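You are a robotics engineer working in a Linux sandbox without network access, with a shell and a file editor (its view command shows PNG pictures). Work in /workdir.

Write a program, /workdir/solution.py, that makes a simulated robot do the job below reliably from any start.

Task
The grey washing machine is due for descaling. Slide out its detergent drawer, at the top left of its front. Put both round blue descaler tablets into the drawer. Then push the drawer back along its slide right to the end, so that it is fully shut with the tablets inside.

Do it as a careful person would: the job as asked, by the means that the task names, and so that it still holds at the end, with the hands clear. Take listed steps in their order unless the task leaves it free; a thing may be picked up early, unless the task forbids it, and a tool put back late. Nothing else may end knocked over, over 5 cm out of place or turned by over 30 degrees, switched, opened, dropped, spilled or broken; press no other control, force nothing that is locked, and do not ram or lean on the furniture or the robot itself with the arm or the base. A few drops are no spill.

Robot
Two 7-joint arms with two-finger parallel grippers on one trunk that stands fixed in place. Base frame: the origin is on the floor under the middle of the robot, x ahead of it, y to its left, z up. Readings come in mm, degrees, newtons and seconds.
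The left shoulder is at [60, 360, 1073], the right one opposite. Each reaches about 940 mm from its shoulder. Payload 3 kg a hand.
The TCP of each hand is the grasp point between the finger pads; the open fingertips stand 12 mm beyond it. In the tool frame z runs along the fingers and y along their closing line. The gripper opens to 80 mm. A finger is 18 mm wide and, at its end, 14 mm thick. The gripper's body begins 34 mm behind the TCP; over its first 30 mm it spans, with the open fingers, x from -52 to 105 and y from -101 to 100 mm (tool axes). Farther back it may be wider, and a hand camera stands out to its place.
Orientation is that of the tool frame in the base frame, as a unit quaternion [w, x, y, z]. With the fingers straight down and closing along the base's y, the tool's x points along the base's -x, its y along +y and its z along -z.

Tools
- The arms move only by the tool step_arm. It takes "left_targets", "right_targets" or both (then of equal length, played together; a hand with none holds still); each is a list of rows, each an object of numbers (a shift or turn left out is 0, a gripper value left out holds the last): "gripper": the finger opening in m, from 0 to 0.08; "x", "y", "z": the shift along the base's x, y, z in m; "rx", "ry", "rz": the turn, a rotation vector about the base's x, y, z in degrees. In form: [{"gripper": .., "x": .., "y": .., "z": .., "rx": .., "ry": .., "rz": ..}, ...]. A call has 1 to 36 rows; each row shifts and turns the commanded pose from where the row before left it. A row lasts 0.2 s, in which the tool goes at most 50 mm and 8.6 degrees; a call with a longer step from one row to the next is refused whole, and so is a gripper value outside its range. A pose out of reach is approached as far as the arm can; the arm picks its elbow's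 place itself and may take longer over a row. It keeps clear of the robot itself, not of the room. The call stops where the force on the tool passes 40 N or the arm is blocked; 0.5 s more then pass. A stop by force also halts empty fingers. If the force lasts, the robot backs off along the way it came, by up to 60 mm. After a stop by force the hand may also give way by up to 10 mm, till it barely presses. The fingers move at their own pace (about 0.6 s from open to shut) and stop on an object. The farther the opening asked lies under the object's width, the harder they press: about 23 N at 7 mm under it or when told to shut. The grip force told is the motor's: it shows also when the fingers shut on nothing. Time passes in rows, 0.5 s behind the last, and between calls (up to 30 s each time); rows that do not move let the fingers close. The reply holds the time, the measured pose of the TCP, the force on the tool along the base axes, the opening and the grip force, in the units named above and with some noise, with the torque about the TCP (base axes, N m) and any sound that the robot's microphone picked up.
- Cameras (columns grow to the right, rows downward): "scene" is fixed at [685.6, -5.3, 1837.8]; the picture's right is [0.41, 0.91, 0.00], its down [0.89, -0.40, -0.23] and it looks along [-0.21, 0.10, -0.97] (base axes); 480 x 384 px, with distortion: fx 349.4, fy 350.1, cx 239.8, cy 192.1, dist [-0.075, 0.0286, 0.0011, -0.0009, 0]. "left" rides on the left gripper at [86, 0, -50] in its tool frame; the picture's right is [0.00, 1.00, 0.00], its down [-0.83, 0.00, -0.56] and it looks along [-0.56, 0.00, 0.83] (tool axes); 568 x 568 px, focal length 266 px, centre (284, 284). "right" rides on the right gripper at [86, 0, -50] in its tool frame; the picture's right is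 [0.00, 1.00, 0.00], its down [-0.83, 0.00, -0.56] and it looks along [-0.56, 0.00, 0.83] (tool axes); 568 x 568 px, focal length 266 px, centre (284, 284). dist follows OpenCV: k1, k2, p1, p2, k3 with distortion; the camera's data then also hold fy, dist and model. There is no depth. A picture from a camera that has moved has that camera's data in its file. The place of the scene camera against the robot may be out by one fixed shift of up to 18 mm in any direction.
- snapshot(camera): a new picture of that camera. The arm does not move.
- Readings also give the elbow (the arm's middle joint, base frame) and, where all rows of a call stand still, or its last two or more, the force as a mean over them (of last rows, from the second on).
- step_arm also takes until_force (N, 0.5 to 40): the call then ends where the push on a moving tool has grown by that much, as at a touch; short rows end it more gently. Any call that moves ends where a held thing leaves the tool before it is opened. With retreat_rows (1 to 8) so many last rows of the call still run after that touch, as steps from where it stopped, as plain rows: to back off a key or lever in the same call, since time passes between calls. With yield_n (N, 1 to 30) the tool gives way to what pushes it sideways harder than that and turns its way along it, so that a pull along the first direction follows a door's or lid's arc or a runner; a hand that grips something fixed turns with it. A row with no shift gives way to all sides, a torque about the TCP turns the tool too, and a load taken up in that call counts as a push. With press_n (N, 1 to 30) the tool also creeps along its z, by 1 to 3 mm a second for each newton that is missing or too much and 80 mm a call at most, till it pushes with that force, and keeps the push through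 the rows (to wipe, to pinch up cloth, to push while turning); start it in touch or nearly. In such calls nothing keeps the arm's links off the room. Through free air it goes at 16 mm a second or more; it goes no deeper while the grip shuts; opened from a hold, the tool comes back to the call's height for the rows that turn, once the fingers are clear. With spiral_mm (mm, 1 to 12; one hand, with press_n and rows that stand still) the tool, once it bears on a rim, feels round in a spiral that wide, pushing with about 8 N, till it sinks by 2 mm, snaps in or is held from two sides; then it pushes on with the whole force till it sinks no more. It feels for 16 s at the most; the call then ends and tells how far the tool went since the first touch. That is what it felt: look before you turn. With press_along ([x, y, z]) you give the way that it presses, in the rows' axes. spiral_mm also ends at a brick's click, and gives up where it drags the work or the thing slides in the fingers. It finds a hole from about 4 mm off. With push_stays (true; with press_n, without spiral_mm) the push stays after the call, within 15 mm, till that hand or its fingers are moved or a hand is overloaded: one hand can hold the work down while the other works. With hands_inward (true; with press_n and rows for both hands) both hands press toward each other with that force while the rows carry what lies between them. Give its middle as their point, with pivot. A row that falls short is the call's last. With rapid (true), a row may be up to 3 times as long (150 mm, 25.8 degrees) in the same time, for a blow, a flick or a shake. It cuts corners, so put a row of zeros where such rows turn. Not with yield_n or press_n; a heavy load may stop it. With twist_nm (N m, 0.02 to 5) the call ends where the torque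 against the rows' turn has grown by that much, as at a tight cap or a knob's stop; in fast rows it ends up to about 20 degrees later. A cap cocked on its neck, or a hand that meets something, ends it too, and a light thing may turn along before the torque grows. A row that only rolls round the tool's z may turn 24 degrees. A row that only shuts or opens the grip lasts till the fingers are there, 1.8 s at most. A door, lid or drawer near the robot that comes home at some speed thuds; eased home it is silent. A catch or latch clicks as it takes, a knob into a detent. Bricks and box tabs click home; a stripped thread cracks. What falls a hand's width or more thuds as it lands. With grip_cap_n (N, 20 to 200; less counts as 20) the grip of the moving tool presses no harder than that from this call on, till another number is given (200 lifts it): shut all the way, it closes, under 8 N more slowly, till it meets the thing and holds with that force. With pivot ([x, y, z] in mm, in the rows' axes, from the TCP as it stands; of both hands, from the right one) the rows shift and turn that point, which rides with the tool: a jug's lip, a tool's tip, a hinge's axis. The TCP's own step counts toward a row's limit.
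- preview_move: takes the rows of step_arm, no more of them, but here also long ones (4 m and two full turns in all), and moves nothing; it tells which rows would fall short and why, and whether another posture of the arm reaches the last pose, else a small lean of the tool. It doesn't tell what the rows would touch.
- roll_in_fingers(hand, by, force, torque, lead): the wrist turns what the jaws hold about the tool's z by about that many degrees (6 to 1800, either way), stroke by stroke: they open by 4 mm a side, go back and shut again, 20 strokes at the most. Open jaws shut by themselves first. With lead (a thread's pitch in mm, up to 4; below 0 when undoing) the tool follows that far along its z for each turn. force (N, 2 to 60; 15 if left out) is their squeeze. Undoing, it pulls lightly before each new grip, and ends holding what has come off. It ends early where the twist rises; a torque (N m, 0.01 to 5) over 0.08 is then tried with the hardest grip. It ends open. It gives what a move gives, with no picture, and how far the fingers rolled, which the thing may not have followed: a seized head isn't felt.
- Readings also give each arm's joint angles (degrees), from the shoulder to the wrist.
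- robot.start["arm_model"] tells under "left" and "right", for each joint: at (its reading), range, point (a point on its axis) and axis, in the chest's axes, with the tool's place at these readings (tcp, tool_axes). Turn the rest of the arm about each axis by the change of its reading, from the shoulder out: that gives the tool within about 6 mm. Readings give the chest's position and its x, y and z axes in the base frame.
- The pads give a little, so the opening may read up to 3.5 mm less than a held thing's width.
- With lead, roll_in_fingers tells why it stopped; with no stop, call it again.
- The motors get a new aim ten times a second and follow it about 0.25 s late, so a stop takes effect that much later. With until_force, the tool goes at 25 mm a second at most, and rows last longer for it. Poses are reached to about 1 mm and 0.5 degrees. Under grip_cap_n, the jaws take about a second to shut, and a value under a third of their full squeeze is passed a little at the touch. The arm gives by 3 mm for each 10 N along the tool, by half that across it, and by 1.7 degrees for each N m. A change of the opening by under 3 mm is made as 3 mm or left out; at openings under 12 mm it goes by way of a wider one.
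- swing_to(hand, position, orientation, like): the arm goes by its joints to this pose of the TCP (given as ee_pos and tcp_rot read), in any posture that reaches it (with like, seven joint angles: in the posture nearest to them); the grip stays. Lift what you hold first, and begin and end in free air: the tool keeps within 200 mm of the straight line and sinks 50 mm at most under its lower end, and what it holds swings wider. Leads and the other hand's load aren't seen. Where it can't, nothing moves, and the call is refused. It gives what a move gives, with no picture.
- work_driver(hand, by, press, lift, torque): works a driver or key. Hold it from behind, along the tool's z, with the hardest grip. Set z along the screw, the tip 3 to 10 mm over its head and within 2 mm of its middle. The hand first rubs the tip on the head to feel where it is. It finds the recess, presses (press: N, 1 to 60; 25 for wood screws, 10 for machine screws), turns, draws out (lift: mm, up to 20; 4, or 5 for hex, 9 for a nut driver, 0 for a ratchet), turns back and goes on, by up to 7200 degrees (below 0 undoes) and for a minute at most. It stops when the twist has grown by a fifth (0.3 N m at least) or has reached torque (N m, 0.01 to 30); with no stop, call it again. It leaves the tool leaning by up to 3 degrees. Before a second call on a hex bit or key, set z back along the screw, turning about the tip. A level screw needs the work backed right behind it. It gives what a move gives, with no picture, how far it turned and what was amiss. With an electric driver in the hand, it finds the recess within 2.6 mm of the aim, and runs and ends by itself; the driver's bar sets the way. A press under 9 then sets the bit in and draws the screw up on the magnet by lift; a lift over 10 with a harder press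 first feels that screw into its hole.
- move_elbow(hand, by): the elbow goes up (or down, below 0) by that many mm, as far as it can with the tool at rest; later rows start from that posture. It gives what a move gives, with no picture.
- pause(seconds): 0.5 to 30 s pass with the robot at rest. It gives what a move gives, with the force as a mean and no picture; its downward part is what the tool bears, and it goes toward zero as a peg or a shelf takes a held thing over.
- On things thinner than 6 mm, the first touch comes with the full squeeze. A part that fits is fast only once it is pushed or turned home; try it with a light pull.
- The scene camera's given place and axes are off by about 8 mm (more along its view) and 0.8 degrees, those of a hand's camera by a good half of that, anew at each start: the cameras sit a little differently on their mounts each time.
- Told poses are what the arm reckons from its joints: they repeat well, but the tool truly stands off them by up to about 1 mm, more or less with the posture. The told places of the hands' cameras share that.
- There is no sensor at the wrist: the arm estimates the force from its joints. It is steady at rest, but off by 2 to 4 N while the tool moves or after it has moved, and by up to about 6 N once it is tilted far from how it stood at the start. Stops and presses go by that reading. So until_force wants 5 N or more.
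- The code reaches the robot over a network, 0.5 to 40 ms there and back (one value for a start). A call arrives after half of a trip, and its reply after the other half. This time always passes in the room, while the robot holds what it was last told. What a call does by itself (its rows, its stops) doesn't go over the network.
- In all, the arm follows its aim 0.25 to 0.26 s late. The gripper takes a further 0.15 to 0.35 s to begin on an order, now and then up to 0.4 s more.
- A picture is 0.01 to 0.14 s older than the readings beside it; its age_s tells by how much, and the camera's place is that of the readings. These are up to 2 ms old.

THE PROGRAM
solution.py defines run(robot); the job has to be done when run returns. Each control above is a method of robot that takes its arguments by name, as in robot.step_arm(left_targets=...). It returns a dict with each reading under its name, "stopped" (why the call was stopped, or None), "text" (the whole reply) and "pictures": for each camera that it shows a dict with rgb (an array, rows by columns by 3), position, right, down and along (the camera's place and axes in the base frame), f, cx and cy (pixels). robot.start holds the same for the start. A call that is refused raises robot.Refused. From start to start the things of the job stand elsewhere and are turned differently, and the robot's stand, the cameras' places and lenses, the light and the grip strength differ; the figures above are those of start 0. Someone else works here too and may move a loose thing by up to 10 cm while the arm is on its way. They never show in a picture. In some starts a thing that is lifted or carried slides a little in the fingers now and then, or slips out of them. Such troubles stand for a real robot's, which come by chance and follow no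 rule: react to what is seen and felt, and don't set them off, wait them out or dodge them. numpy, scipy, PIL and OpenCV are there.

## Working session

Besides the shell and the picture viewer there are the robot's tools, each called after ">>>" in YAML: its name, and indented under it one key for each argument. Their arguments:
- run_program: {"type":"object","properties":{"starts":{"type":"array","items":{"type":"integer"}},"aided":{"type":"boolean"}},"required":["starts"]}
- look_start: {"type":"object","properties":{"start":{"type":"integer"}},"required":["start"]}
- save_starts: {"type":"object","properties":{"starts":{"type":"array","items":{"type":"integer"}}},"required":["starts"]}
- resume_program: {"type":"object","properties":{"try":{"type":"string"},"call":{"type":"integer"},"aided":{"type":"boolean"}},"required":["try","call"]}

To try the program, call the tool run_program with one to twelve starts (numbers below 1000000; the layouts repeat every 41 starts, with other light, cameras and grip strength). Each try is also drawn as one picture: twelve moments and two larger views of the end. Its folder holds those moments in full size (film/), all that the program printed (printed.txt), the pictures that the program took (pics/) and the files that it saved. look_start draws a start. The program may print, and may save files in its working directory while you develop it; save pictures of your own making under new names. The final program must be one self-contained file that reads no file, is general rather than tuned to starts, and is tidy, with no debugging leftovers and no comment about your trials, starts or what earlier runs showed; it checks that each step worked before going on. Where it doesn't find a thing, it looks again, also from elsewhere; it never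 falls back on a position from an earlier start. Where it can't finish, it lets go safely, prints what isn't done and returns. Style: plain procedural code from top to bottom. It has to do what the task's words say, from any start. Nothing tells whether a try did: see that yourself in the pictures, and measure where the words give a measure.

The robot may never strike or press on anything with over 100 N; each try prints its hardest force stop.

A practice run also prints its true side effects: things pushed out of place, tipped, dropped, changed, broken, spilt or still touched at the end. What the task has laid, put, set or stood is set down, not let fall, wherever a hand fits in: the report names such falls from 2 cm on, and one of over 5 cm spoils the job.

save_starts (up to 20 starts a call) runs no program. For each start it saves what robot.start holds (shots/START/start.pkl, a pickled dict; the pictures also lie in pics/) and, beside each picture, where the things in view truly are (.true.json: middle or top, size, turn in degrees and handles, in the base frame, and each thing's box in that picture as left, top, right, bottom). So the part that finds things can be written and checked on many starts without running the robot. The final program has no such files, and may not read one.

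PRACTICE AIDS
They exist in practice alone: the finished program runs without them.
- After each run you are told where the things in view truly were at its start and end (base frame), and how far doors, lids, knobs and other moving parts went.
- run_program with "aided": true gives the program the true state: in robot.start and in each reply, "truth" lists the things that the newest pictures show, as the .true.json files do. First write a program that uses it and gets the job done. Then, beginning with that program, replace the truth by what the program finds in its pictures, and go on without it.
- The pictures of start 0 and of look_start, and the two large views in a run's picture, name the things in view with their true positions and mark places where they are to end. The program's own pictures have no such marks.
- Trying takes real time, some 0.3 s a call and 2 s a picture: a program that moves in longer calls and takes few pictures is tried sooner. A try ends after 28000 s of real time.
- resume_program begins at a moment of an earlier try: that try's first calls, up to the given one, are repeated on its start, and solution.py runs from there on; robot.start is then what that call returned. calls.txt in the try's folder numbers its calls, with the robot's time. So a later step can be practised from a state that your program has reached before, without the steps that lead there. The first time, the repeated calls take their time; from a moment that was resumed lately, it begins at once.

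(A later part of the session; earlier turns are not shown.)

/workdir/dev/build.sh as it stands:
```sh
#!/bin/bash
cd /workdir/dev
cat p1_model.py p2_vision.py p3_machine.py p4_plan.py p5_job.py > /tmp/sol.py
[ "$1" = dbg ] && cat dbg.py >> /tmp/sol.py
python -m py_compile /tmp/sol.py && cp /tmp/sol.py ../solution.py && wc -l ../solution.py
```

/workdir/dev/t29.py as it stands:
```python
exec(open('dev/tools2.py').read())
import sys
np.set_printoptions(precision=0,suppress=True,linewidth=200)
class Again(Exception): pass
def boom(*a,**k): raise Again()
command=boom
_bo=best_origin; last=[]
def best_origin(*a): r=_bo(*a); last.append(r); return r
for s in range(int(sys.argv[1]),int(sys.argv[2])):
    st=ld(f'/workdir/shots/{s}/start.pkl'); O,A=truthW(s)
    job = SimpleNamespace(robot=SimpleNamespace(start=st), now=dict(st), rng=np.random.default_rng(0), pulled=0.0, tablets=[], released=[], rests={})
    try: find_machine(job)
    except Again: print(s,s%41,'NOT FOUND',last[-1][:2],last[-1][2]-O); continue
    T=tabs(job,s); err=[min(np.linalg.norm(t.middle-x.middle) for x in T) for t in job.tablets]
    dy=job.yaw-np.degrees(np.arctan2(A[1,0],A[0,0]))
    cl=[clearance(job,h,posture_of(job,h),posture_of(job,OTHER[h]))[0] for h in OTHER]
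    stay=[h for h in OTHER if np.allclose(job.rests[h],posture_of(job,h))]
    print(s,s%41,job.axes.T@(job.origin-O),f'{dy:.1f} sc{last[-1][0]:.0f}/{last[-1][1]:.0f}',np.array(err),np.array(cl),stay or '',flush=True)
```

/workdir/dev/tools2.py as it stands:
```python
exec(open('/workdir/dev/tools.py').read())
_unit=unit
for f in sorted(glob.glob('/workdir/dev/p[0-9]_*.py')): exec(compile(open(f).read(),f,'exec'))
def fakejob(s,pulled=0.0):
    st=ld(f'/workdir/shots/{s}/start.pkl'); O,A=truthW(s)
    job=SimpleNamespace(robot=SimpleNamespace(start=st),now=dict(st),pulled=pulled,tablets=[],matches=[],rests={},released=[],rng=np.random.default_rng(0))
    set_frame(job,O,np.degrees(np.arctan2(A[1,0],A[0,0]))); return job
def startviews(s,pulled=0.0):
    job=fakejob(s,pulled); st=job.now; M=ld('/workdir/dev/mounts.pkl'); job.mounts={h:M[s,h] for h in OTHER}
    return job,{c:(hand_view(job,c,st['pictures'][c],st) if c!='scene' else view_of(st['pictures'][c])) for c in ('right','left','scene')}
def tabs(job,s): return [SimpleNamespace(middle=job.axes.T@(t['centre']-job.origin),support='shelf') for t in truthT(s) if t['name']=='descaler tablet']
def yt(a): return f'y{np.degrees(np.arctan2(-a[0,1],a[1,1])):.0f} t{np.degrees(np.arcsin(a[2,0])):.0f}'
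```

```bash
cd /workdir && export OMP_NUM_THREADS=1 OPENBLAS_NUM_THREADS=1; python dev/t29.py 1000 1080 > /tmp/find.txt; paste - - < /tmp/find.txt; cat /tmp/chain_a.txt
```

```text
1000 16 [0. 1. 0.] 0.0 sc250/112 [2. 2.] [192.  11.] 	1001 17 [-3. -1.  0.] 0.5 sc200/98 [3. 4.] [181.  90.] 
1002 18 [ 0. -3.  0.] 0.0 sc213/85 [2. 1.] [110. 126.] 	1003 19 [3. 2. 0.] -0.5 sc237/110 [1. 1.] [159.  93.] 
1004 20 [ 1. -1.  0.] 0.0 sc239/137 [4. 3.] [180. 180.] 	1005 21 [0. 0. 0.] 0.0 sc150/82 [2. 2.] [176. 192.] 
1006 22 [0. 1. 0.] -0.5 sc209/99 [1. 1.] [159. 122.] 	1007 23 [ 0. -1.  0.] 0.0 sc241/108 [1. 1.] [186. 169.] 
1008 24 [0. 1. 0.] 0.0 sc236/98 [2. 3.] [135. 135.] 	1009 25 [3. 1. 0.] -0.5 sc178/69 [1. 1.] [ 50. 113.] 
1010 26 [1. 1. 0.] 0.0 sc200/79 [1. 1.] [35. 15.] 	1011 27 [-0. -1.  0.] 0.5 sc207/85 [4. 3.] [160. 158.] 
1012 28 [-1.  1.  0.] 0.5 sc227/86 [2. 2.] [129.  57.] 	1013 29 [-0. -0.  0.] 0.0 sc189/87 [1. 1.] [58. 99.] 
1014 30 [2. 4. 0.] 0.0 sc230/96 [4. 3.] [134.  98.] 	1015 31 [4. 3. 0.] -0.5 sc210/97 [4. 4.] [195.  70.] 
1016 32 [-2. -0.  0.] 0.0 sc231/80 [4. 4.] [ 93. 103.] 	1017 33 [ 1. -3.  0.] 0.0 sc219/107 [4. 3.] [167. 163.] 
1018 34 [0. 0. 0.] 0.0 sc202/83 [2. 2.] [68. 44.] 	1019 35 [ 5. -1.  0.] -0.5 sc272/136 [2. 2.] [169. 136.] 
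1020 36 [-3. -2.  0.] 0.5 sc209/94 [2. 2.] [139.  92.] 	1021 37 [-0. -0.  0.] 0.0 sc194/64 [1. 1.] [ 69. 104.] 
1022 38 [-2. -2.  0.] 0.5 sc190/61 [1. 1.] [99. 22.] 	1023 39 [0. 1. 0.] 0.0 sc241/113 [4. 2.] [167. 154.] 
1024 40 [-2. -4.  0.] 0.5 sc163/77 [3. 3.] [24. 22.] 	1025 0 [ 1. -1.  0.] 0.0 sc308/147 [3. 3.] [ 40. 154.] 
1026 1 [-2.  1.  0.] 0.0 sc233/113 [4. 4.] [113. 138.] 	1027 2 [1. 2. 0.] 0.0 sc211/70 [2. 2.] [ 10. 180.] 
1028 3 [ 1. -0.  0.] 0.0 sc221/100 [3. 3.] [127. 113.] 	1029 4 [-0. -0.  0.] 0.0 sc225/102 [2. 1.] [133.  39.] 
1030 5 [-4. -3.  0.] 0.5 sc197/84 [4. 3.] [185. 151.] 	1031 6 [-0. -0.  0.] 0.0 sc258/126 [1. 2.] [177.  49.] 
1032 7 [ 3. -0.  0.] 0.0 sc199/88 [1. 1.] [94. 58.] 	1033 8 [6. 2. 0.] 0.0 sc164/89 [3. 4.] [193. 151.] 
1034 9 [-0. -2.  0.] 0.0 sc224/91 [1. 2.] [162.  80.] 	1035 10 [3. 1. 0.] 0.0 sc265/126 [1. 1.] [160. 133.] 
1036 11 [ 0. -2.  0.] 0.0 sc275/150 [1. 2.] [184. 185.] 	1037 12 [-2. -2.  0.] 0.5 sc144/74 [2. 1.] [37. 16.] 
1038 13 [-0. -0.  0.] 0.0 sc231/97 [3. 3.] [72. 72.] 	1039 14 [1. 1. 0.] 0.0 sc277/138 [2. 2.] [138. 138.] 
1040 15 [-3. -3.  0.] 0.5 sc173/66 [3. 3.] [56. 27.] 	1041 16 [ 0. -1.  0.] 0.0 sc265/144 [3. 3.] [134. 134.] 
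1042 17 [-1. -1.  0.] 0.5 sc153/44 [1. 1.] [48. 17.] 	1043 18 [-1. -3.  0.] 0.5 sc208/98 [3. 4.] [ 73. 111.] 
1044 19 [0. 1. 0.] 0.0 sc189/73 [1. 2.] [128.  23.] 	1045 20 [-6. -1.  0.] 0.5 sc226/117 [3. 3.] [193. 148.] 
1046 21 [-0.  1.  0.] -0.5 sc234/123 [5. 6.] [188. 171.] 	1047 22 [-4. -0.  0.] 0.5 sc187/92 [3. 1.] [108. 114.] 
1048 23 [4. 0. 0.] -0.5 sc252/121 [1. 1.] [109. 109.] 	1049 24 [3. 4. 0.] 0.0 sc268/142 [3. 2.] [149. 149.] 
1050 25 [ 3. -1.  0.] -0.5 sc246/110 [2. 2.] [188.  39.] 	1051 26 [1. 1. 0.] 0.0 sc195/54 [2. 2.] [173.  94.] 
1052 27 [-7. -3.  0.] 0.5 sc226/115 [5. 5.] [185. 182.] 	1053 28 [ 3. -0.  0.] 0.0 sc234/96 [3. 2.] [186.  32.] 
1054 29 [ 2. -0.  0.] 0.0 sc223/110 [1. 2.] [89. 65.] 	1055 30 [-0. -0.  0.] 0.0 sc162/39 [1. 1.] [41.  0.] 
1056 31 [7. 1. 0.] -0.5 sc250/96 [1. 2.] [194.  39.] 	1057 32 [-1.  2.  0.] -0.5 sc274/105 [3. 4.] [103. 136.] 
1058 33 [ 1. -1.  0.] 0.0 sc218/105 [1. 2.] [133. 180.] 	1059 34 [ 0. -2.  0.] 0.0 sc228/106 [4. 5.] [55. 84.] 
1060 35 [1. 9. 0.] 0.0 sc140/48 [4. 3.] [170. 192.] 	1061 36 [ 0. -0.  0.] 0.0 sc214/83 [1. 1.] [92. 11.] 
1062 37 [-0.  2.  0.] 0.0 sc205/79 [1. 1.] [100.  72.] 	1063 38 [ 2. -0.  0.] 0.0 sc145/35 [2. 1.] [124.   4.] 
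1064 39 [0. 1. 0.] 0.0 sc247/127 [1. 1.] [140.  68.] 	1065 40 [-2. -4.  0.] 0.5 sc201/91 [3. 3.] [69. 47.] 
1066 0 [-2.  2.  0.] 0.0 sc243/97 [2. 2.] [ 80. 114.] 	1067 1 [1. 1. 0.] 0.0 sc235/120 [2. 2.] [146.  91.] 
1068 2 [2. 2. 0.] -0.5 sc272/117 [1. 1.] [ 59. 159.] 	1069 3 [-2. -0.  0.] 0.0 sc205/83 [3. 3.] [ 95. 105.] 
1070 4 [-2. -2.  0.] 0.5 sc166/75 [1. 1.] [35. 69.] 	1071 5 [3. 1. 0.] -0.5 sc151/65 [1. 2.] [ 52. 103.] 
1072 6 [-0. -0.  0.] 0.0 sc237/100 [1. 2.] [151.  61.] 	1073 7 [ 0. -0.  0.] 0.0 sc177/70 [2. 2.] [78. 92.] 
1074 8 [ 3. -1.  0.] 0.0 sc254/128 [2. 2.] [200. 152.] 	1075 9 [-2. -1.  0.] 0.5 sc245/109 [1. 1.] [ 92. 116.] 
1076 10 [ 0. -4.  0.] 0.0 sc270/130 [3. 4.] [190.  44.] 	1077 11 [-2.  2.  0.] 0.5 sc234/121 [4. 4.] [196. 161.] 
1078 12 [-0. -2.  0.] 0.0 sc217/91 [2. 2.] [116.  55.] 	1079 13 [-3. -3.  0.] 0.0 sc142/42 [2. 1.] [ 73. -36.] 
0 0 [ 219. -511.] -> [ 213. -459.] [ 254. -412.]  dropl119/z765 relayl109 dropl123/z768 OK 57s
1 1 [ 185. -412.] -> [ 239. -430.] [ 247. -501.]  dropr134/z767 relayr100 dropr138/z774 OK 42s
2 2 [ 180. -478.] -> [ 240. -456.] [ 277. -427.]  dropl140/z766 relayr158 dropl123/z768 OK 41s
3 3 [ 250. -472.] -> [ 258. -383.] [ 191. -362.]  dropl130/z765 dragr26 dropr115/z766 OK 32s
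4 4 [ 247. -508.] -> [ 182. -445.] [ 202. -375.]  dropl128/z765 dropl134/z764 OK 21s
5 5 [ 240. -457.] -> [ 267. -528.] [ 260. -395.]  dragr19 dropr104/z766 relayr102 dropl149/z777 OK 56s
6 6 [ 264. -421.] -> [ 226. -364.] [ 192. -513.]  dropl130/z766 relayl113 dropl122/z765 OK 48s
7 7 [ 192. -441.] -> [ 263. -495.] [ 175. -355.]  dropr147/z766 dragr36 dropr139/z766 OK 36s
8 8 [ 267. -417.] -> [ 333. -422.] [ 257. -354.]  dragr60 dropl124/z765 none[ 333. -422.] none[ 333. -422.] none[ 333. -422.] none[ 333. -422.] none[ 333. -422.] none[ 333. -422.] FAILED 17s
9 9 [ 177. -401.] -> [ 192. -485.] [ 233. -496.]  dropr104/z766 dropr139/z764 OK 32s
10 10 [ 253. -472.] -> [ 212. -405.] [ 275. -401.]  dropl115/z765 dragr23 dropl120/z766 OK 20s
11 11 [ 171. -376.] -> [ 228. -366.] [ 221. -535.]  relayr63 dropl169/z772 relayr115 dropl171/z780 OK 60s
12 12 [ 254. -504.] -> [ 283. -443.] [ 225. -424.]  dropr135/z766 dragr30 dropr144/z767 OK 35s
13 13 [ 251. -520.] -> [ 247. -466.] [ 214. -422.]  dropr142/z767 relayl105 dropl119/z764 OK 47s
14 14 [ 240. -380.] -> [ 185. -314.] [ 255. -488.]  dropl148/z765 relayr58 dropl143/z765 OK 48s
15 15 [ 183. -426.] -> [ 210. -488.] [ 180. -350.]  dropl113/z765 dropr125/z766 OK 21s
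16 16 [ 208. -499.] -> [ 191. -403.] [ 264. -411.]  dropl118/z770 dragr21 dropl125/z768 OK 20s
17 17 [ 256. -492.] -> [ 297. -426.] [ 221. -427.]  dropr120/z766 dragr39 dropr125/z768 OK 26s
18 18 [ 190. -511.] -> [ 275. -462.] [ 227. -428.]  dropr147/z764 dragr37 relayr109 dropl156/z766 OK 56s
19 19 [ 187. -504.] -> [ 244. -533.] [ 190. -390.]  dropl104/z766 dropr141/z766 OK 26s
20 20 [ 181. -533.] -> [ 230. -509.] [ 206. -385.]  relayr68 dropl224/z781 relayr78 dropl212/z783 OK 34s
21 21 [ 187. -412.] -> [ 256. -369.] [ 245. -450.]  relayl97 dropl182/z775 dragr33 relayl71 dropl216/z781 OK 57s
22 22 [ 208. -516.] -> [ 225. -464.] [ 194. -378.]  dropr99/z764 dropr121/z767 OK 26s
23 23 [ 197. -381.] -> [ 234. -429.] [ 202. -493.]  dropl129/z764 relayl69 dropl152/z767 OK 36s
24 24 [ 211. -362.] -> [ 247. -439.] [ 175. -465.]  dropl110/z765 relayr76 dropl152/z765 OK 32s
25 25 [ 183. -506.] -> [ 244. -505.] [ 265. -392.]  dropr127/z768 dragr22 dropr126/z766 OK 24s
26 26 [ 228. -531.] -> [ 234. -478.] [ 264. -351.]  dropr113/z767 dragr76 dropr122/z770 OK 27s
27 27 [ 233. -447.] -> [ 211. -395.] [ 242. -519.]  relayl68 dropl179/z779 relayr70 dropl163/z774 OK 63s
28 28 [ 199. -494.] -> [ 250. -484.] [ 208. -403.]  dropr105/z765 dropr155/z765 OK 21s
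29 29 [ 269. -438.] -> [ 264. -381.] [ 192. -406.]  dropr112/z764 dragr27 dropr142/z767 OK 21s
30 30 [ 216. -366.] -> [ 261. -415.] [ 194. -514.]  dropl127/z766 dragr25 dropl158/z770 OK 31s
31 31 [ 201. -489.] -> [ 245. -401.] [ 262. -444.]  relayr124 dropl115/z766 relayl85 dropl108/z765 OK 41s
32 32 [ 183. -523.] -> [ 213. -480.] [ 185. -414.]  dropl121/z765 dropl142/z765 OK 20s
33 33 [ 225. -516.] -> [ 223. -437.] [ 236. -348.]  relayr66 dropl123/z767 dragr54 dropl158/z766 OK 37s
34 34 [ 206. -385.] -> [ 229. -476.] [ 284. -428.]  dropr116/z766 dragr30 dropr140/z767 OK 33s
35 35 [ 194. -410.] -> [ 246. -428.] [ 179. -525.]  relayl84 dropl190/z776 relayr120 dropl201/z784 OK 35s
36 36 [ 197. -399.] -> [ 241. -443.] [ 281. -416.]  dropl156/z766 dragr44 relayl86 dropl132/z767 OK 45s
37 37 [ 203. -380.] -> [ 175. -425.] [ 252. -433.]  dropr117/z765 relayl112 dropl114/z768 OK 44s
38 38 [ 255. -438.] -> [ 190. -511.] [ 244. -511.]  dropr131/z766 dragr20 relayl67 dropl131/z766 OK 73s
39 39 [ 246. -462.] -> [ 191. -476.] [ 288. -400.]  dropl116/z765 dragr33 dropl143/z766 OK 19s
40 40 [ 255. -423.] -> [ 221. -514.] [ 181. -382.]  dropl118/z766 relayl71 dropl129/z766 OK 54s
41 0 [ 219. -511.] -> [ 175. -450.] [ 254. -412.]  dropl118/z765 relayl95 dropl124/z770 OK 60s
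42 1 [ 185. -412.] -> [ 272. -426.] [ 247. -501.]  dropr113/z765 relayr146 dropr128/z766 OK 34s
43 2 [ 180. -478.] -> [ 229. -464.] [ 277. -427.]  dropl104/z764 dragr23 dropl134/z765 OK 42s
44 3 [ 250. -472.] -> [ 247. -402.] [ 191. -362.]  dropr137/z769 dropr153/z765 OK 16s
45 4 [ 247. -508.] -> [ 309. -450.] [ 202. -375.]  dropl110/z765 dragr69 relayl81 dropl122/z765 OK 59s
46 5 [ 240. -457.] -> [ 296. -428.] [ 260. -395.]  dragr20 dropr101/z767 dragr37 dropr108/z769 OK 35s
47 6 [ 264. -421.] -> [ 265. -494.] [ 192. -513.]  dropl129/z765 relayr159 dropl120/z766 OK 43s
48 7 [ 175. -355.] -> [ 227. -415.] [ 192. -441.]  dropr123/z768 dropr138/z767 OK 16s
49 8 [ 257. -354.] -> [ 199. -393.] [ 267. -417.]  dropl131/z765 dragr20 relayl63 dropl139/z769 OK 41s
```

```bash
cd /workdir && grep note_tab runs/010_start1/printed.txt | cut -c1-130; grep -c OK /tmp/chain_a.txt; grep -v OK /tmp/chain_a.txt | cut -c1-150; for r in runs/016_start{82,43,74,48,55}; do echo $r; grep -E "carry_plans|drag_plans" $r/trace.txt | wc -l;  grep -E "^[0-9]+ step_ . +\[" $r/trace.txt | grep -E "g(29|30)\.[0-9]/" | awk '{print $4,$5,$6,$7}' | tr '\n' ';'; echo; done
```

```text
  [note_tablets 0.1s] frame [702.5  47.7] -45.00 
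  [note_tablets 0.1s] frame [702.5  47.7] -45.00 shelf[ 183.5 -413.4]0.97 shelf[ 246.  -502.2]0.96
  [note_tablets 0.0s] frame [702.7  46.8] -45.03 shelf[ 183.5 -413.4]0.97 shelf[ 246.  -502.2]0.96
  [note_tablets 0.1s] frame [703.   46.9] -45.08 shelf[ 243.6 -501.1]0.97
  [note_tablets 0.0s] frame [702.7  47.1] -44.99 shelf[ 246.1 -500.9]0.92
  [note_tablets 0.1s] frame [703.2  47.1] -45.05 tray[-22.8 -32. ]0.97
  [note_tablets 0.1s] frame [703.2  47.1] -45.04 shelf[ 281.1 -398.4]0.94 tray[-22.8 -32. ]0.97
  [note_tablets 0.0s] frame [703.2  47.1] -45.04 shelf[ 279.4 -399.2]0.94 tray[-22.8 -32. ]0.97
  [note_tablets 0.1s] frame [703.2  47.1] -45.04 shelf[ 205.9 -431.3]0.91 tray[-22.8 -32. ]0.97
  [note_tablets 0.0s] frame [703.1  47.3] -45.04 shelf[ 203.1 -429.7]0.96 tray[-22.8 -32. ]0.97
  [note_tablets 0.1s] frame [703.3  47.3] -45.06 tray[-22.8 -32.3]0.96 tray[-66.5  -0.5]0.90
50
8 8 [ 267. -417.] -> [ 333. -422.] [ 257. -354.]  dragr60 dropl124/z765 none[ 333. -422.] none[ 333. -422.] none[ 333. -422.] none[ 333. -422.] none[ 
runs/016_start82
10
[ 250.7 -414.4 978.4];[ 96.4 -139.9 878.5];[ 199.4 -438.2 973.5];
runs/016_start43
10
[ 177.2 -472.9 976.2];[-71.2 15. 762.6] F[;[ 202.2 -436.4 973.3];
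runs/016_start74
20
[ 182.8 -406.7 977.2];[ 222.7 -515.9 975.1];[ 92. -232.9 879.1];
runs/016_start48
14
[ 167.4 -354.6 976.3];[ 190.5 -441. 973.5];[ 104.3 -257.9 880.;
runs/016_start55
14
[ 248.6 -489.1 975.4];[ 96. -130.3 879.5];[ 234.6 -385. 975.1];[ 106.1 -148.5 879.8];
```

```bash
cd /workdir && dev/build.sh dbg
```

```text
1310 ../solution.py
```

>>> run_program:
  starts: [100,101,103,104,105,106,107,109]

```text
start 100: the program ran to its end; ended at 190 s after 94 calls; force stops 0; side effects: none; picture: runs/022_start100/film.png
truly, at the start (base frame, mm): detergent drawer middle [696.0, -87.0, 763.0], slid to 0.0 (shut 0.0, open 164.0); descaler tablet middle [489.0, -486.0, 966.0], turned -107.0 degrees; descaler tablet middle [405.0, -518.0, 966.0], turned 71.0 degrees; microwave time dial middle [582.0, -381.0, 1108.0], turned to 0.0 degrees (shut 0.0, open 300.0); bag clip jaw middle [659.0, -370.0, 1232.0], turned to -0.0 degrees (shut 0.0, open 120.0); bag clip middle [660.0, -370.0, 1225.0], turned -133.0 degrees; microwave start button middle [575.0, -400.0, 1048.0], slid to -0.0 (shut 0.0, open 3.0); microwave stop button middle [601.0, -374.0, 1048.0], slid to -0.0 (shut 0.0, open 3.0); microwave door release button middle [585.0, -384.0, 1005.0], slid to -0.0 (shut 0.0, open 10.0); air freshener pot middle [499.0, -612.0, 990.0], turned -135.0 degrees; white storage tub middle [780.0, -400.0, 1289.0], turned -137.0 degrees; pothos plant middle [586.0, -673.0, 1116.0], turned -135.0 degrees; microwave door middle [752.0, -239.0, 1098.0], turned to 0.0 degrees (shut 0.0, open 88.0); tub lid middle [885.0, -203.0, 1226.0], turned -132.0 degrees; laundry soap bottle middle [405.0, -677.0, 916.0], turned -125.0 degrees;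 dish rag middle [346.0, -591.0, 843.0], its own corners [[347.0, -545.0, 837.0], [239.0, -591.0, 838.0], [348.0, -691.0, 837.0], [438.0, -605.0, 838.0]], 75% lying open
truly, at the end (base frame, mm): detergent drawer middle [696.0, -87.0, 763.0], slid to -0.0 (shut 0.0, open 164.0); laundry soap bottle middle [405.0, -677.0, 916.0], turned -125.0 degrees; washroom door middle [384.0, 473.0, 998.0], turned to 0.0 degrees (shut 0.0, open 88.0); air freshener pot middle [499.0, -612.0, 990.0], turned -135.0 degrees; dish rag middle [346.0, -591.0, 843.0], its own corners [[347.0, -545.0, 837.0], [239.0, -591.0, 838.0], [348.0, -691.0, 837.0], [438.0, -605.0, 838.0]], 75% lying open
truly, parts that move: detergent drawer slides from 0 (shut) to 164 (open) mm: 0 at the start, 0 to 161 on the way, -0 at the end; microwave time dial turns from 0 (shut) to 300 (open) degrees: 0 at the start, 0 to 0 on the way, 0 at the end; bag clip jaw turns from 0 (shut) to 120 (open) degrees: -0 at the start, -0 to -0 on the way, -0 at the end; microwave start button slides from 0 (shut) to 3 (open) mm: -0 at the start, -0 to -0 on the way, -0 at the end; microwave stop button slides from 0 (shut) to 3 (open) mm: -0 at the start, -0 to -0 on the way, -0 at the end; microwave door release button slides from 0 (shut) to 10 (open) mm: -0 at the start, -0 to -0 on the way, -0 at the end; microwave door turns from 0 (shut) to 88 (open) degrees: 0 at the start, 0 to 0 on the way, 0 at the end; washroom door turns from 0 (shut) to 88 (open) degrees: 0 at the start, 0 to 0 on the way, 0 at the end
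Both tablets are in the drawer and it is shut.
REFUSED swing_to it found no way there; nothing moved  
75 step_ r slid [ 18.5  12.6 819.1] F[-4.4 -2.8  0. ] g0.0/30 arm33 j28 sto  the force on the tool changed by as much as  
84 step_ r slid [ 15.8  -1.3 820.4] F[-8.7 -3.3  0.5] g0.0/30 arm67 j35 sto  the force on the tool changed by as much as  
['  [note_tablets 0.3s] frame [631.5 -23.2] -44.93 tray[-68.8 -15.5]0.97 tray[-58.8  16.9]0.94']

start 101: the program ran to its end; ended at 281 s after 120 calls; force stops 0; side effects: none; picture: runs/022_start101/film.png
truly, at the start (base frame, mm): detergent drawer middle [766.0, 54.0, 763.0], slid to 0.0 (shut 0.0, open 164.0); descaler tablet middle [560.0, -291.0, 966.0], turned 118.0 degrees; descaler tablet middle [477.0, -370.0, 966.0], turned 149.0 degrees; microwave time dial middle [653.0, -240.0, 1108.0], turned to 0.0 degrees (shut 0.0, open 300.0); microwave start button middle [646.0, -258.0, 1048.0], slid to -0.0 (shut 0.0, open 3.0); bag clip jaw middle [730.0, -229.0, 1232.0], turned to -0.0 degrees (shut 0.0, open 120.0); bag clip middle [730.0, -228.0, 1225.0], turned -133.0 degrees; microwave stop button middle [671.0, -233.0, 1048.0], slid to -0.0 (shut 0.0, open 3.0); microwave door release button middle [656.0, -243.0, 1005.0], slid to -0.0 (shut 0.0, open 10.0); air freshener pot middle [569.0, -470.0, 990.0], turned -135.0 degrees; pothos plant middle [657.0, -532.0, 1116.0], turned -135.0 degrees; white storage tub middle [850.0, -259.0, 1289.0], turned -137.0 degrees; pink strainer tub middle [878.0, -234.0, 1302.0], turned -137.0 degrees; laundry soap bottle middle [476.0, -535.0, 916.0], turned -125.0 degrees; microwave door middle [822.0, -98.0, 1098.0], turned to 0.0 degrees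 (shut 0.0, open 88.0); dish rag middle [417.0, -449.0, 843.0], its own corners [[417.0, -403.0, 837.0], [310.0, -449.0, 838.0], [418.0, -550.0, 837.0], [509.0, -464.0, 838.0]], 75% lying open
truly, at the end (base frame, mm): detergent drawer middle [766.0, 54.0, 763.0], slid to 0.0 (shut 0.0, open 164.0); descaler tablet middle [754.0, 28.0, 738.0], turned -36.0 degrees; descaler tablet middle [772.0, 61.0, 738.0], turned 128.0 degrees; washroom door middle [455.0, 615.0, 998.0], turned to 0.0 degrees (shut 0.0, open 88.0); laundry soap bottle middle [476.0, -535.0, 916.0], turned -125.0 degrees; dish rag middle [417.0, -449.0, 843.0], its own corners [[417.0, -403.0, 837.0], [310.0, -449.0, 838.0], [418.0, -550.0, 837.0], [509.0, -464.0, 838.0]], 75% lying open; air freshener pot middle [569.0, -470.0, 990.0], turned -135.0 degrees
truly, parts that move: detergent drawer slides from 0 (shut) to 164 (open) mm: 0 at the start, 0 to 160.3 on the way, 0 at the end; microwave time dial turns from 0 (shut) to 300 (open) degrees: 0 at the start, 0 to 0 on the way, 0 at the end; microwave start button slides from 0 (shut) to 3 (open) mm: -0 at the start, -0 to -0 on the way, -0 at the end; bag clip jaw turns from 0 (shut) to 120 (open) degrees: -0 at the start, -0 to -0 on the way, -0 at the end; microwave stop button slides from 0 (shut) to 3 (open) mm: -0 at the start, -0 to -0 on the way, -0 at the end; microwave door release button slides from 0 (shut) to 10 (open) mm: -0 at the start, -0 to -0 on the way, -0 at the end; microwave door turns from 0 (shut) to 88 (open) degrees: 0 at the start, 0 to 0 on the way, 0 at the end; washing machine programme dial turns from 0 (shut) to 250 (open) degrees: 0 at the start, 0 to 0 on the way, 0 at the end
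Both tablets are in the drawer and it is shut.
112 step_ r slid [ 18.1  10.2 820.5] F[-4.7 -1.   3.2] g0.0/15 arm29 j25 st  the force on the tool changed by as much as  
['  [note_tablets 0.1s] frame [699.5 117.9] -44.80 tray[-58.9 -26.4]0.96 tray[-69.7   9.8]0.94']

start 103: the program ran to its end; ended at 320 s after 147 calls; force stops 1, the hardest at 40 N; side effects: none; picture: runs/022_start103/film.png
truly, at the start (base frame, mm): detergent drawer middle [978.0, 196.0, 763.0], slid to 0.0 (shut 0.0, open 164.0); descaler tablet middle [755.0, -164.0, 966.0], turned 24.0 degrees; descaler tablet middle [769.0, -232.0, 966.0], turned -158.0 degrees; air freshener pot middle [781.0, -329.0, 990.0], turned -135.0 degrees; dish rag middle [629.0, -308.0, 843.0], its own corners [[629.0, -262.0, 837.0], [522.0, -308.0, 838.0], [630.0, -408.0, 837.0], [721.0, -322.0, 838.0]], 75% lying open; microwave time dial middle [865.0, -98.0, 1108.0], turned to 0.0 degrees (shut 0.0, open 300.0); laundry soap bottle middle [688.0, -394.0, 916.0], turned -125.0 degrees; microwave start button middle [858.0, -117.0, 1048.0], slid to -0.0 (shut 0.0, open 3.0); microwave door release button middle [868.0, -101.0, 1005.0], slid to -0.0 (shut 0.0, open 10.0); microwave stop button middle [884.0, -91.0, 1048.0], slid to -0.0 (shut 0.0, open 3.0); pothos plant middle [869.0, -390.0, 1116.0], turned -135.0 degrees; bag clip middle [943.0, -87.0, 1225.0], turned -133.0 degrees; bag clip jaw middle [942.0, -88.0, 1232.0], turned to -0.0 degrees (shut 0.0, open 120.0); washroom door middle [667.0, 756.0, 998.0], turned to 0.0 degrees (shut 0.0, open 88.0)
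truly, at the end (base frame, mm): detergent drawer middle [978.0, 196.0, 763.0], slid to 0.0 (shut 0.0, open 164.0); laundry soap bottle middle [688.0, -394.0, 916.0], turned -125.0 degrees; kitchen tap spout middle [524.0, -817.0, 1072.0], turned to 0.0 degrees (shut 0.0, open -45.0); dish rag middle [629.0, -308.0, 843.0], its own corners [[629.0, -262.0, 837.0], [522.0, -308.0, 838.0], [630.0, -408.0, 837.0], [721.0, -322.0, 838.0]], 75% lying open; air freshener pot middle [781.0, -329.0, 990.0], turned -135.0 degrees
truly, parts that move: detergent drawer slides from 0 (shut) to 164 (open) mm: 0 at the start, 0 to 157.7 on the way, 0 at the end; microwave time dial turns from 0 (shut) to 300 (open) degrees: 0 at the start, 0 to 0 on the way, 0 at the end; microwave start button slides from 0 (shut) to 3 (open) mm: -0 at the start, -0 to -0 on the way, -0 at the end; microwave door release button slides from 0 (shut) to 10 (open) mm: -0 at the start, -0 to -0 on the way, -0 at the end; microwave stop button slides from 0 (shut) to 3 (open) mm: -0 at the start, -0 to -0 on the way, -0 at the end; bag clip jaw turns from 0 (shut) to 120 (open) degrees: -0 at the start, -0 to -0 on the way, -0 at the end; washroom door turns from 0 (shut) to 88 (open) degrees: 0 at the start, 0 to 0 on the way, 0 at the end; washing machine programme dial turns from 0 (shut) to 250 (open) degrees: 0 at the start, 0 to 0 on the way, 0 at the end
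Both tablets are in the drawer and it is shut.
32 step_ l low [  90.3 -153.7  885.5] F[ 0.7 -1.1 -0.6] g29.6/43 arm85 j28   the force on the tool changed by as much as  
103 step_ r low [  96.6 -284.6  886. ] F[ 0.1 -0.6  0.2] g29.6/43 arm86 j24  the force on the tool changed by as much as  
140 step_ l slid [ 18.2  14.3 816.8] F[-5.5 -3.4 -0.7] g0.4/2 arm11 j18 sto  the force on the tool passed its limit at 40 heard: thud
['  [note_tablets 0.1s] frame [913.5 261.4] -44.76 tray[-49.1  -2.3]0.94 tray[-76.1   7.9]0.55']

start 104: the program ran to its end; ended at 254 s after 112 calls; force stops 0; side effects: none; picture: runs/022_start104/film.png
truly, at the start (base frame, mm): detergent drawer middle [766.0, -17.0, 763.0], slid to 0.0 (shut 0.0, open 164.0); descaler tablet middle [571.0, -357.0, 966.0], turned 123.0 degrees; descaler tablet middle [483.0, -465.0, 966.0], turned 20.0 degrees; microwave time dial middle [653.0, -311.0, 1108.0], turned to 0.0 degrees (shut 0.0, open 300.0); microwave start button middle [646.0, -329.0, 1048.0], slid to -0.0 (shut 0.0, open 3.0); microwave stop button middle [671.0, -304.0, 1048.0], slid to -0.0 (shut 0.0, open 3.0); bag clip middle [730.0, -299.0, 1225.0], turned -133.0 degrees; bag clip jaw middle [730.0, -300.0, 1232.0], turned to -0.0 degrees (shut 0.0, open 120.0); microwave door release button middle [656.0, -314.0, 1005.0], slid to -0.0 (shut 0.0, open 10.0); air freshener pot middle [569.0, -541.0, 990.0], turned -135.0 degrees; white storage tub middle [850.0, -330.0, 1289.0], turned -137.0 degrees; pothos plant middle [657.0, -603.0, 1116.0], turned -135.0 degrees; microwave door middle [822.0, -169.0, 1098.0], turned to 0.0 degrees (shut 0.0, open 88.0); pink strainer tub middle [878.0, -305.0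, 1302.0], turned -137.0 degrees; laundry soap bottle middle [476.0, -606.0, 916.0], turned -125.0 degrees; dish rag middle [417.0, -520.0, 843.0], its own corners [[417.0, -474.0, 837.0], [310.0, -520.0, 838.0], [418.0, -620.0, 837.0], [509.0, -534.0, 838.0]], 75% lying open
truly, at the end (base frame, mm): detergent drawer middle [766.0, -17.0, 763.0], slid to 0.0 (shut 0.0, open 164.0); washroom door middle [455.0, 544.0, 998.0], turned to 0.0 degrees (shut 0.0, open 88.0); laundry soap bottle middle [476.0, -606.0, 916.0], turned -125.0 degrees; dish rag middle [417.0, -520.0, 843.0], its own corners [[417.0, -474.0, 837.0], [310.0, -520.0, 838.0], [418.0, -620.0, 837.0], [509.0, -534.0, 838.0]], 75% lying open; air freshener pot middle [569.0, -541.0, 990.0], turned -135.0 degrees
truly, parts that move: detergent drawer slides from 0 (shut) to 164 (open) mm: 0 at the start, 0 to 159.4 on the way, 0 at the end; microwave time dial turns from 0 (shut) to 300 (open) degrees: 0 at the start, 0 to 0 on the way, 0 at the end; microwave start button slides from 0 (shut) to 3 (open) mm: -0 at the start, -0 to -0 on the way, -0 at the end; microwave stop button slides from 0 (shut) to 3 (open) mm: -0 at the start, -0 to -0 on the way, -0 at the end; bag clip jaw turns from 0 (shut) to 120 (open) degrees: -0 at the start, -0 to -0 on the way, -0 at the end; microwave door release button slides from 0 (shut) to 10 (open) mm: -0 at the start, -0 to -0 on the way, -0 at the end; microwave door turns from 0 (shut) to 88 (open) degrees: 0 at the start, 0 to 0 on the way, 0 at the end; washing machine programme dial turns from 0 (shut) to 250 (open) degrees: 0 at the start, 0 to 0 on the way, 0 at the end
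Both tablets are in the drawer and it is shut.
104 step_ r slid [ 18.9   3.8 821.9] F[-5.9 -1.4 -0.3] g0.0/22 arm62 j32 st  the force on the tool changed by as much as  heard: thud
['  [note_tablets 0.1s] frame [698.7  48.5] -44.55 tray[-68.8   8.2]0.83 tray[-74.7 -17.4]0.82']

start 105: the program ran to its end; ended at 157 s after 77 calls; force stops 0; side effects: none; picture: runs/022_start105/film.png
truly, at the start (base frame, mm): detergent drawer middle [837.0, 125.0, 763.0], slid to 0.0 (shut 0.0, open 164.0); descaler tablet middle [642.0, -219.0, 966.0], turned 57.0 degrees; descaler tablet middle [566.0, -301.0, 966.0], turned -108.0 degrees; microwave time dial middle [723.0, -169.0, 1108.0], turned to 0.0 degrees (shut 0.0, open 300.0); microwave start button middle [717.0, -188.0, 1048.0], slid to -0.0 (shut 0.0, open 3.0); microwave stop button middle [742.0, -162.0, 1048.0], slid to -0.0 (shut 0.0, open 3.0); bag clip middle [801.0, -158.0, 1225.0], turned -133.0 degrees; bag clip jaw middle [800.0, -158.0, 1232.0], turned to -0.0 degrees (shut 0.0, open 120.0); microwave door release button middle [727.0, -172.0, 1005.0], slid to -0.0 (shut 0.0, open 10.0); air freshener pot middle [640.0, -400.0, 990.0], turned -135.0 degrees; microwave door middle [893.0, -27.0, 1098.0], turned to 0.0 degrees (shut 0.0, open 88.0); white storage tub middle [921.0, -188.0, 1289.0], turned -137.0 degrees; pothos plant middle [727.0, -461.0, 1116.0], turned -135.0 degrees; dish rag middle [488.0, -379.0, 843.0], its own corners [[488.0, -333.0, 837.0], [380.0, -379.0, 838.0], [489.0, -479.0, 837.0], [580.0, -393.0, 838.0]], 75% lying open; laundry soap bottle middle [547.0, -465.0, 916.0], turned -125.0 degrees; pink strainer tub middle [948.0, -163.0, 1302.0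], turned -137.0 degrees
truly, at the end (base frame, mm): detergent drawer middle [837.0, 125.0, 763.0], slid to -0.0 (shut 0.0, open 164.0); washroom door middle [525.0, 686.0, 998.0], turned to 0.0 degrees (shut 0.0, open 88.0); laundry soap bottle middle [547.0, -465.0, 916.0], turned -125.0 degrees
truly, parts that move: detergent drawer slides from 0 (shut) to 164 (open) mm: 0 at the start, 0 to 157.2 on the way, -0 at the end; microwave time dial turns from 0 (shut) to 300 (open) degrees: 0 at the start, 0 to 0 on the way, 0 at the end; microwave start button slides from 0 (shut) to 3 (open) mm: -0 at the start, -0 to -0 on the way, -0 at the end; microwave stop button slides from 0 (shut) to 3 (open) mm: -0 at the start, -0 to -0 on the way, -0 at the end; bag clip jaw turns from 0 (shut) to 120 (open) degrees: -0 at the start, -0 to -0 on the way, -0 at the end; microwave door release button slides from 0 (shut) to 10 (open) mm: -0 at the start, -0 to -0 on the way, -0 at the end; microwave door turns from 0 (shut) to 88 (open) degrees: 0 at the start, 0 to 0 on the way, 0 at the end; washing machine programme dial turns from 0 (shut) to 250 (open) degrees: 0 at the start, 0 to 0 on the way, 0 at the end
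Both tablets are in the drawer and it is shut.
70 step_ l slid [ 17.2  -4.2 818.3] F[-5.4 -2.   1.3] g0.0/24 arm45 j45 sto  the force on the tool changed by as much as  
['  [note_tablets 0.2s] frame [773.9 188.6] -44.96 tray[-76.1  17.7]0.91 tray[-84.  -16.7]0.90']

start 106: the program ran to its end; ended at 182 s after 91 calls; force stops 0; side effects: none; picture: runs/022_start106/film.png
truly, at the start (base frame, mm): detergent drawer middle [837.0, 125.0, 763.0], slid to 0.0 (shut 0.0, open 164.0); descaler tablet middle [665.0, -215.0, 966.0], turned -145.0 degrees; descaler tablet middle [567.0, -263.0, 966.0], turned -35.0 degrees; microwave time dial middle [724.0, -169.0, 1108.0], turned to 0.0 degrees (shut 0.0, open 300.0); microwave start button middle [717.0, -188.0, 1048.0], slid to -0.0 (shut 0.0, open 3.0); microwave stop button middle [742.0, -162.0, 1048.0], slid to -0.0 (shut 0.0, open 3.0); microwave door release button middle [727.0, -172.0, 1005.0], slid to -0.0 (shut 0.0, open 10.0); bag clip middle [801.0, -158.0, 1225.0], turned -133.0 degrees; bag clip jaw middle [801.0, -158.0, 1232.0], turned to -0.0 degrees (shut 0.0, open 120.0); air freshener pot middle [640.0, -399.0, 990.0], turned -135.0 degrees; pothos plant middle [727.0, -461.0, 1116.0], turned -135.0 degrees; white storage tub middle [921.0, -188.0, 1289.0], turned -137.0 degrees; microwave door middle [893.0, -27.0, 1098.0], turned to 0.0 degrees (shut 0.0, open 88.0); pink strainer tub middle [948.0, -163.0, 1302.0], turned -137.0 degrees; laundry soap bottle middle [547.0, -464.0, 916.0], turned -125.0 degrees; wad of plastic bags middle [939.0, -327.0, 1257.0]
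truly, at the end (base frame, mm): detergent drawer middle [837.0, 125.0, 763.0], slid to 0.0 (shut 0.0, open 164.0); washroom door middle [525.0, 686.0, 998.0], turned to 0.0 degrees (shut 0.0, open 88.0); laundry soap bottle middle [547.0, -464.0, 916.0], turned -125.0 degrees
truly, parts that move: detergent drawer slides from 0 (shut) to 164 (open) mm: 0 at the start, 0 to 157.7 on the way, 0 at the end; microwave time dial turns from 0 (shut) to 300 (open) degrees: 0 at the start, 0 to 0 on the way, 0 at the end; microwave start button slides from 0 (shut) to 3 (open) mm: -0 at the start, -0 to -0 on the way, -0 at the end; microwave stop button slides from 0 (shut) to 3 (open) mm: -0 at the start, -0 to -0 on the way, -0 at the end; microwave door release button slides from 0 (shut) to 10 (open) mm: -0 at the start, -0 to -0 on the way, -0 at the end; bag clip jaw turns from 0 (shut) to 120 (open) degrees: -0 at the start, -0 to -0 on the way, -0 at the end; microwave door turns from 0 (shut) to 88 (open) degrees: 0 at the start, 0 to 0 on the way, 0 at the end; washing machine programme dial turns from 0 (shut) to 250 (open) degrees: 0 at the start, 0 to 0 on the way, 0 at the end
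Both tablets are in the drawer and it is shut.
84 step_ l slid [ 15.9  -3.6 818.3] F[-1.8 -0.9  0.7] g0.0/16 arm32 j45 sto  the force on the tool changed by as much as  heard: thud
['  [note_tablets 0.1s] frame [774.1 188.5] -45.28 tray[-72.2 -16.9]0.95 tray[-75.3  19.6]0.91']

start 107: the program ran to its end; ended at 219 s after 97 calls; force stops 0; side effects: none; picture: runs/022_start107/film.png
truly, at the start (base frame, mm): detergent drawer middle [766.0, -17.0, 763.0], slid to 0.0 (shut 0.0, open 164.0); descaler tablet middle [611.0, -417.0, 966.0], turned -153.0 degrees; descaler tablet middle [473.0, -439.0, 966.0], turned -156.0 degrees; microwave time dial middle [653.0, -311.0, 1108.0], turned to 0.0 degrees (shut 0.0, open 300.0); bag clip jaw middle [730.0, -300.0, 1232.0], turned to -0.0 degrees (shut 0.0, open 120.0); bag clip middle [730.0, -299.0, 1225.0], turned -133.0 degrees; microwave start button middle [646.0, -329.0, 1048.0], slid to -0.0 (shut 0.0, open 3.0); microwave stop button middle [671.0, -304.0, 1048.0], slid to -0.0 (shut 0.0, open 3.0); microwave door release button middle [656.0, -314.0, 1005.0], slid to -0.0 (shut 0.0, open 10.0); white storage tub middle [850.0, -330.0, 1289.0], turned -137.0 degrees; air freshener pot middle [569.0, -541.0, 990.0], turned -135.0 degrees; pink strainer tub middle [878.0, -305.0, 1302.0], turned -137.0 degrees; microwave door middle [822.0, -169.0, 1098.0], turned to 0.0 degrees (shut 0.0, open 88.0); pothos plant middle [657.0, -603.0, 1116.0], turned -135.0 degrees; wad of plastic bags middle [868.0, -469.0, 1257.0]
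truly, at the end (base frame, mm): detergent drawer middle [766.0, -17.0, 763.0], slid to 0.0 (shut 0.0, open 164.0); washroom door middle [455.0, 544.0, 998.0], turned to 0.0 degrees (shut 0.0, open 88.0); laundry soap bottle middle [476.0, -606.0, 916.0], turned -125.0 degrees; dish rag middle [417.0, -520.0, 843.0], its own corners [[417.0, -474.0, 837.0], [310.0, -520.0, 838.0], [418.0, -620.0, 837.0], [509.0, -534.0, 838.0]], 75% lying open; air freshener pot middle [569.0, -541.0, 990.0], turned -135.0 degrees
truly, parts that move: detergent drawer slides from 0 (shut) to 164 (open) mm: 0 at the start, 0 to 159.1 on the way, 0 at the end; microwave time dial turns from 0 (shut) to 300 (open) degrees: 0 at the start, 0 to 0 on the way, 0 at the end; bag clip jaw turns from 0 (shut) to 120 (open) degrees: -0 at the start, -0 to -0 on the way, -0 at the end; microwave start button slides from 0 (shut) to 3 (open) mm: -0 at the start, -0 to -0 on the way, -0 at the end; microwave stop button slides from 0 (shut) to 3 (open) mm: -0 at the start, -0 to -0 on the way, -0 at the end; microwave door release button slides from 0 (shut) to 10 (open) mm: -0 at the start, -0 to -0 on the way, -0 at the end; microwave door turns from 0 (shut) to 88 (open) degrees: 0 at the start, 0 to 0 on the way, 0 at the end; washroom door turns from 0 (shut) to 88 (open) degrees: 0 at the start, 0 to 0 on the way, 0 at the end
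Both tablets are in the drawer and it is shut.
90 step_ r slid [ 13.1   1.4 819.6] F[-7.5 -3.2 -1.6] g0.0/18 arm32 j39 sto  the force on the tool changed by as much as  heard: thud
['  [note_tablets 0.2s] frame [703.7  46.1] -45.36 tray[-74.5  15.9]0.95 tray[-89.1 -19.2]0.93']

start 109: the program ran to its end; ended at 625 s after 307 calls; force stops 0; side effects: none; picture: runs/022_start109/film.png
truly, at the start (base frame, mm): detergent drawer middle [978.0, 196.0, 763.0], slid to 0.0 (shut 0.0, open 164.0); descaler tablet middle [763.0, -221.0, 966.0], turned -171.0 degrees; descaler tablet middle [718.0, -278.0, 966.0], turned -155.0 degrees; microwave time dial middle [865.0, -98.0, 1108.0], turned to 0.0 degrees (shut 0.0, open 300.0); microwave start button middle [858.0, -117.0, 1048.0], slid to -0.0 (shut 0.0, open 3.0); microwave stop button middle [884.0, -91.0, 1048.0], slid to -0.0 (shut 0.0, open 3.0); air freshener pot middle [781.0, -329.0, 990.0], turned -135.0 degrees; microwave door release button middle [868.0, -101.0, 1005.0], slid to -0.0 (shut 0.0, open 10.0); bag clip middle [943.0, -87.0, 1225.0], turned -133.0 degrees; bag clip jaw middle [942.0, -88.0, 1232.0], turned to -0.0 degrees (shut 0.0, open 120.0); pothos plant middle [869.0, -390.0, 1116.0], turned -135.0 degrees; laundry soap bottle middle [688.0, -394.0, 916.0], turned -125.0 degrees; dish rag middle [629.0, -308.0, 843.0], its own corners [[629.0, -262.0, 837.0], [522.0, -308.0, 838.0], [630.0, -408.0, 837.0], [721.0, -322.0, 838.0]], 75% lying open; white storage tub middle [1062.0, -118.0, 1289.0], turned -137.0 degrees; microwave door middle [1034.0, 44.0, 1098.0], turned to 0.0 degrees (shut 0.0, open 88.0)
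truly, at the end (base frame, mm): detergent drawer middle [865.0, 309.0, 763.0], slid to 159.8 (shut 0.0, open 164.0); descaler tablet middle [828.0, -39.0, 871.0], turned 149.0 degrees; inside of the detergent drawer top [907.0, 267.0, 731.0], turned -135.0 degrees; descaler tablet middle [864.0, 307.0, 738.0], turned -133.0 degrees; laundry soap bottle middle [688.0, -394.0, 916.0], turned -125.0 degrees; dish rag middle [629.0, -308.0, 843.0], its own corners [[629.0, -262.0, 837.0], [522.0, -308.0, 838.0], [630.0, -408.0, 837.0], [721.0, -322.0, 838.0]], 75% lying open; kitchen tap spout middle [524.0, -817.0, 1072.0], turned to 0.0 degrees (shut 0.0, open -45.0); air freshener pot middle [781.0, -329.0, 990.0], turned -135.0 degrees
truly, parts that move: detergent drawer slides from 0 (shut) to 164 (open) mm: 0 at the start, 0 to 159.8 on the way, 159.8 at the end; microwave time dial turns from 0 (shut) to 300 (open) degrees: 0 at the start, 0 to 0 on the way, 0 at the end; microwave start button slides from 0 (shut) to 3 (open) mm: -0 at the start, -0 to -0 on the way, -0 at the end; microwave stop button slides from 0 (shut) to 3 (open) mm: -0 at the start, -0 to -0 on the way, -0 at the end; microwave door release button slides from 0 (shut) to 10 (open) mm: -0 at the start, -0 to -0 on the way, -0 at the end; bag clip jaw turns from 0 (shut) to 120 (open) degrees: -0 at the start, -0 to -0 on the way, -0 at the end; microwave door turns from 0 (shut) to 88 (open) degrees: 0 at the start, 0 to 0 on the way, 0 at the end; kitchen tap spout turns from 0 (shut) to -45 (open) degrees: 0 at the start, 0 to 0 on the way, 0 at the end
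Stopped: a tablet could not be found or reached. Not done: put both tablets in, shut the drawer.
56 step_ r low [  92.9 -299.3  880.1] F[ 1.3 -1.2  1.3] g30.2/39 arm54 j24   the force on the tool changed by as much as  
['  [note_tablets 0.0s] frame [912.7 260.7] -44.74 tray[-68.9  -1.8]0.79']
```

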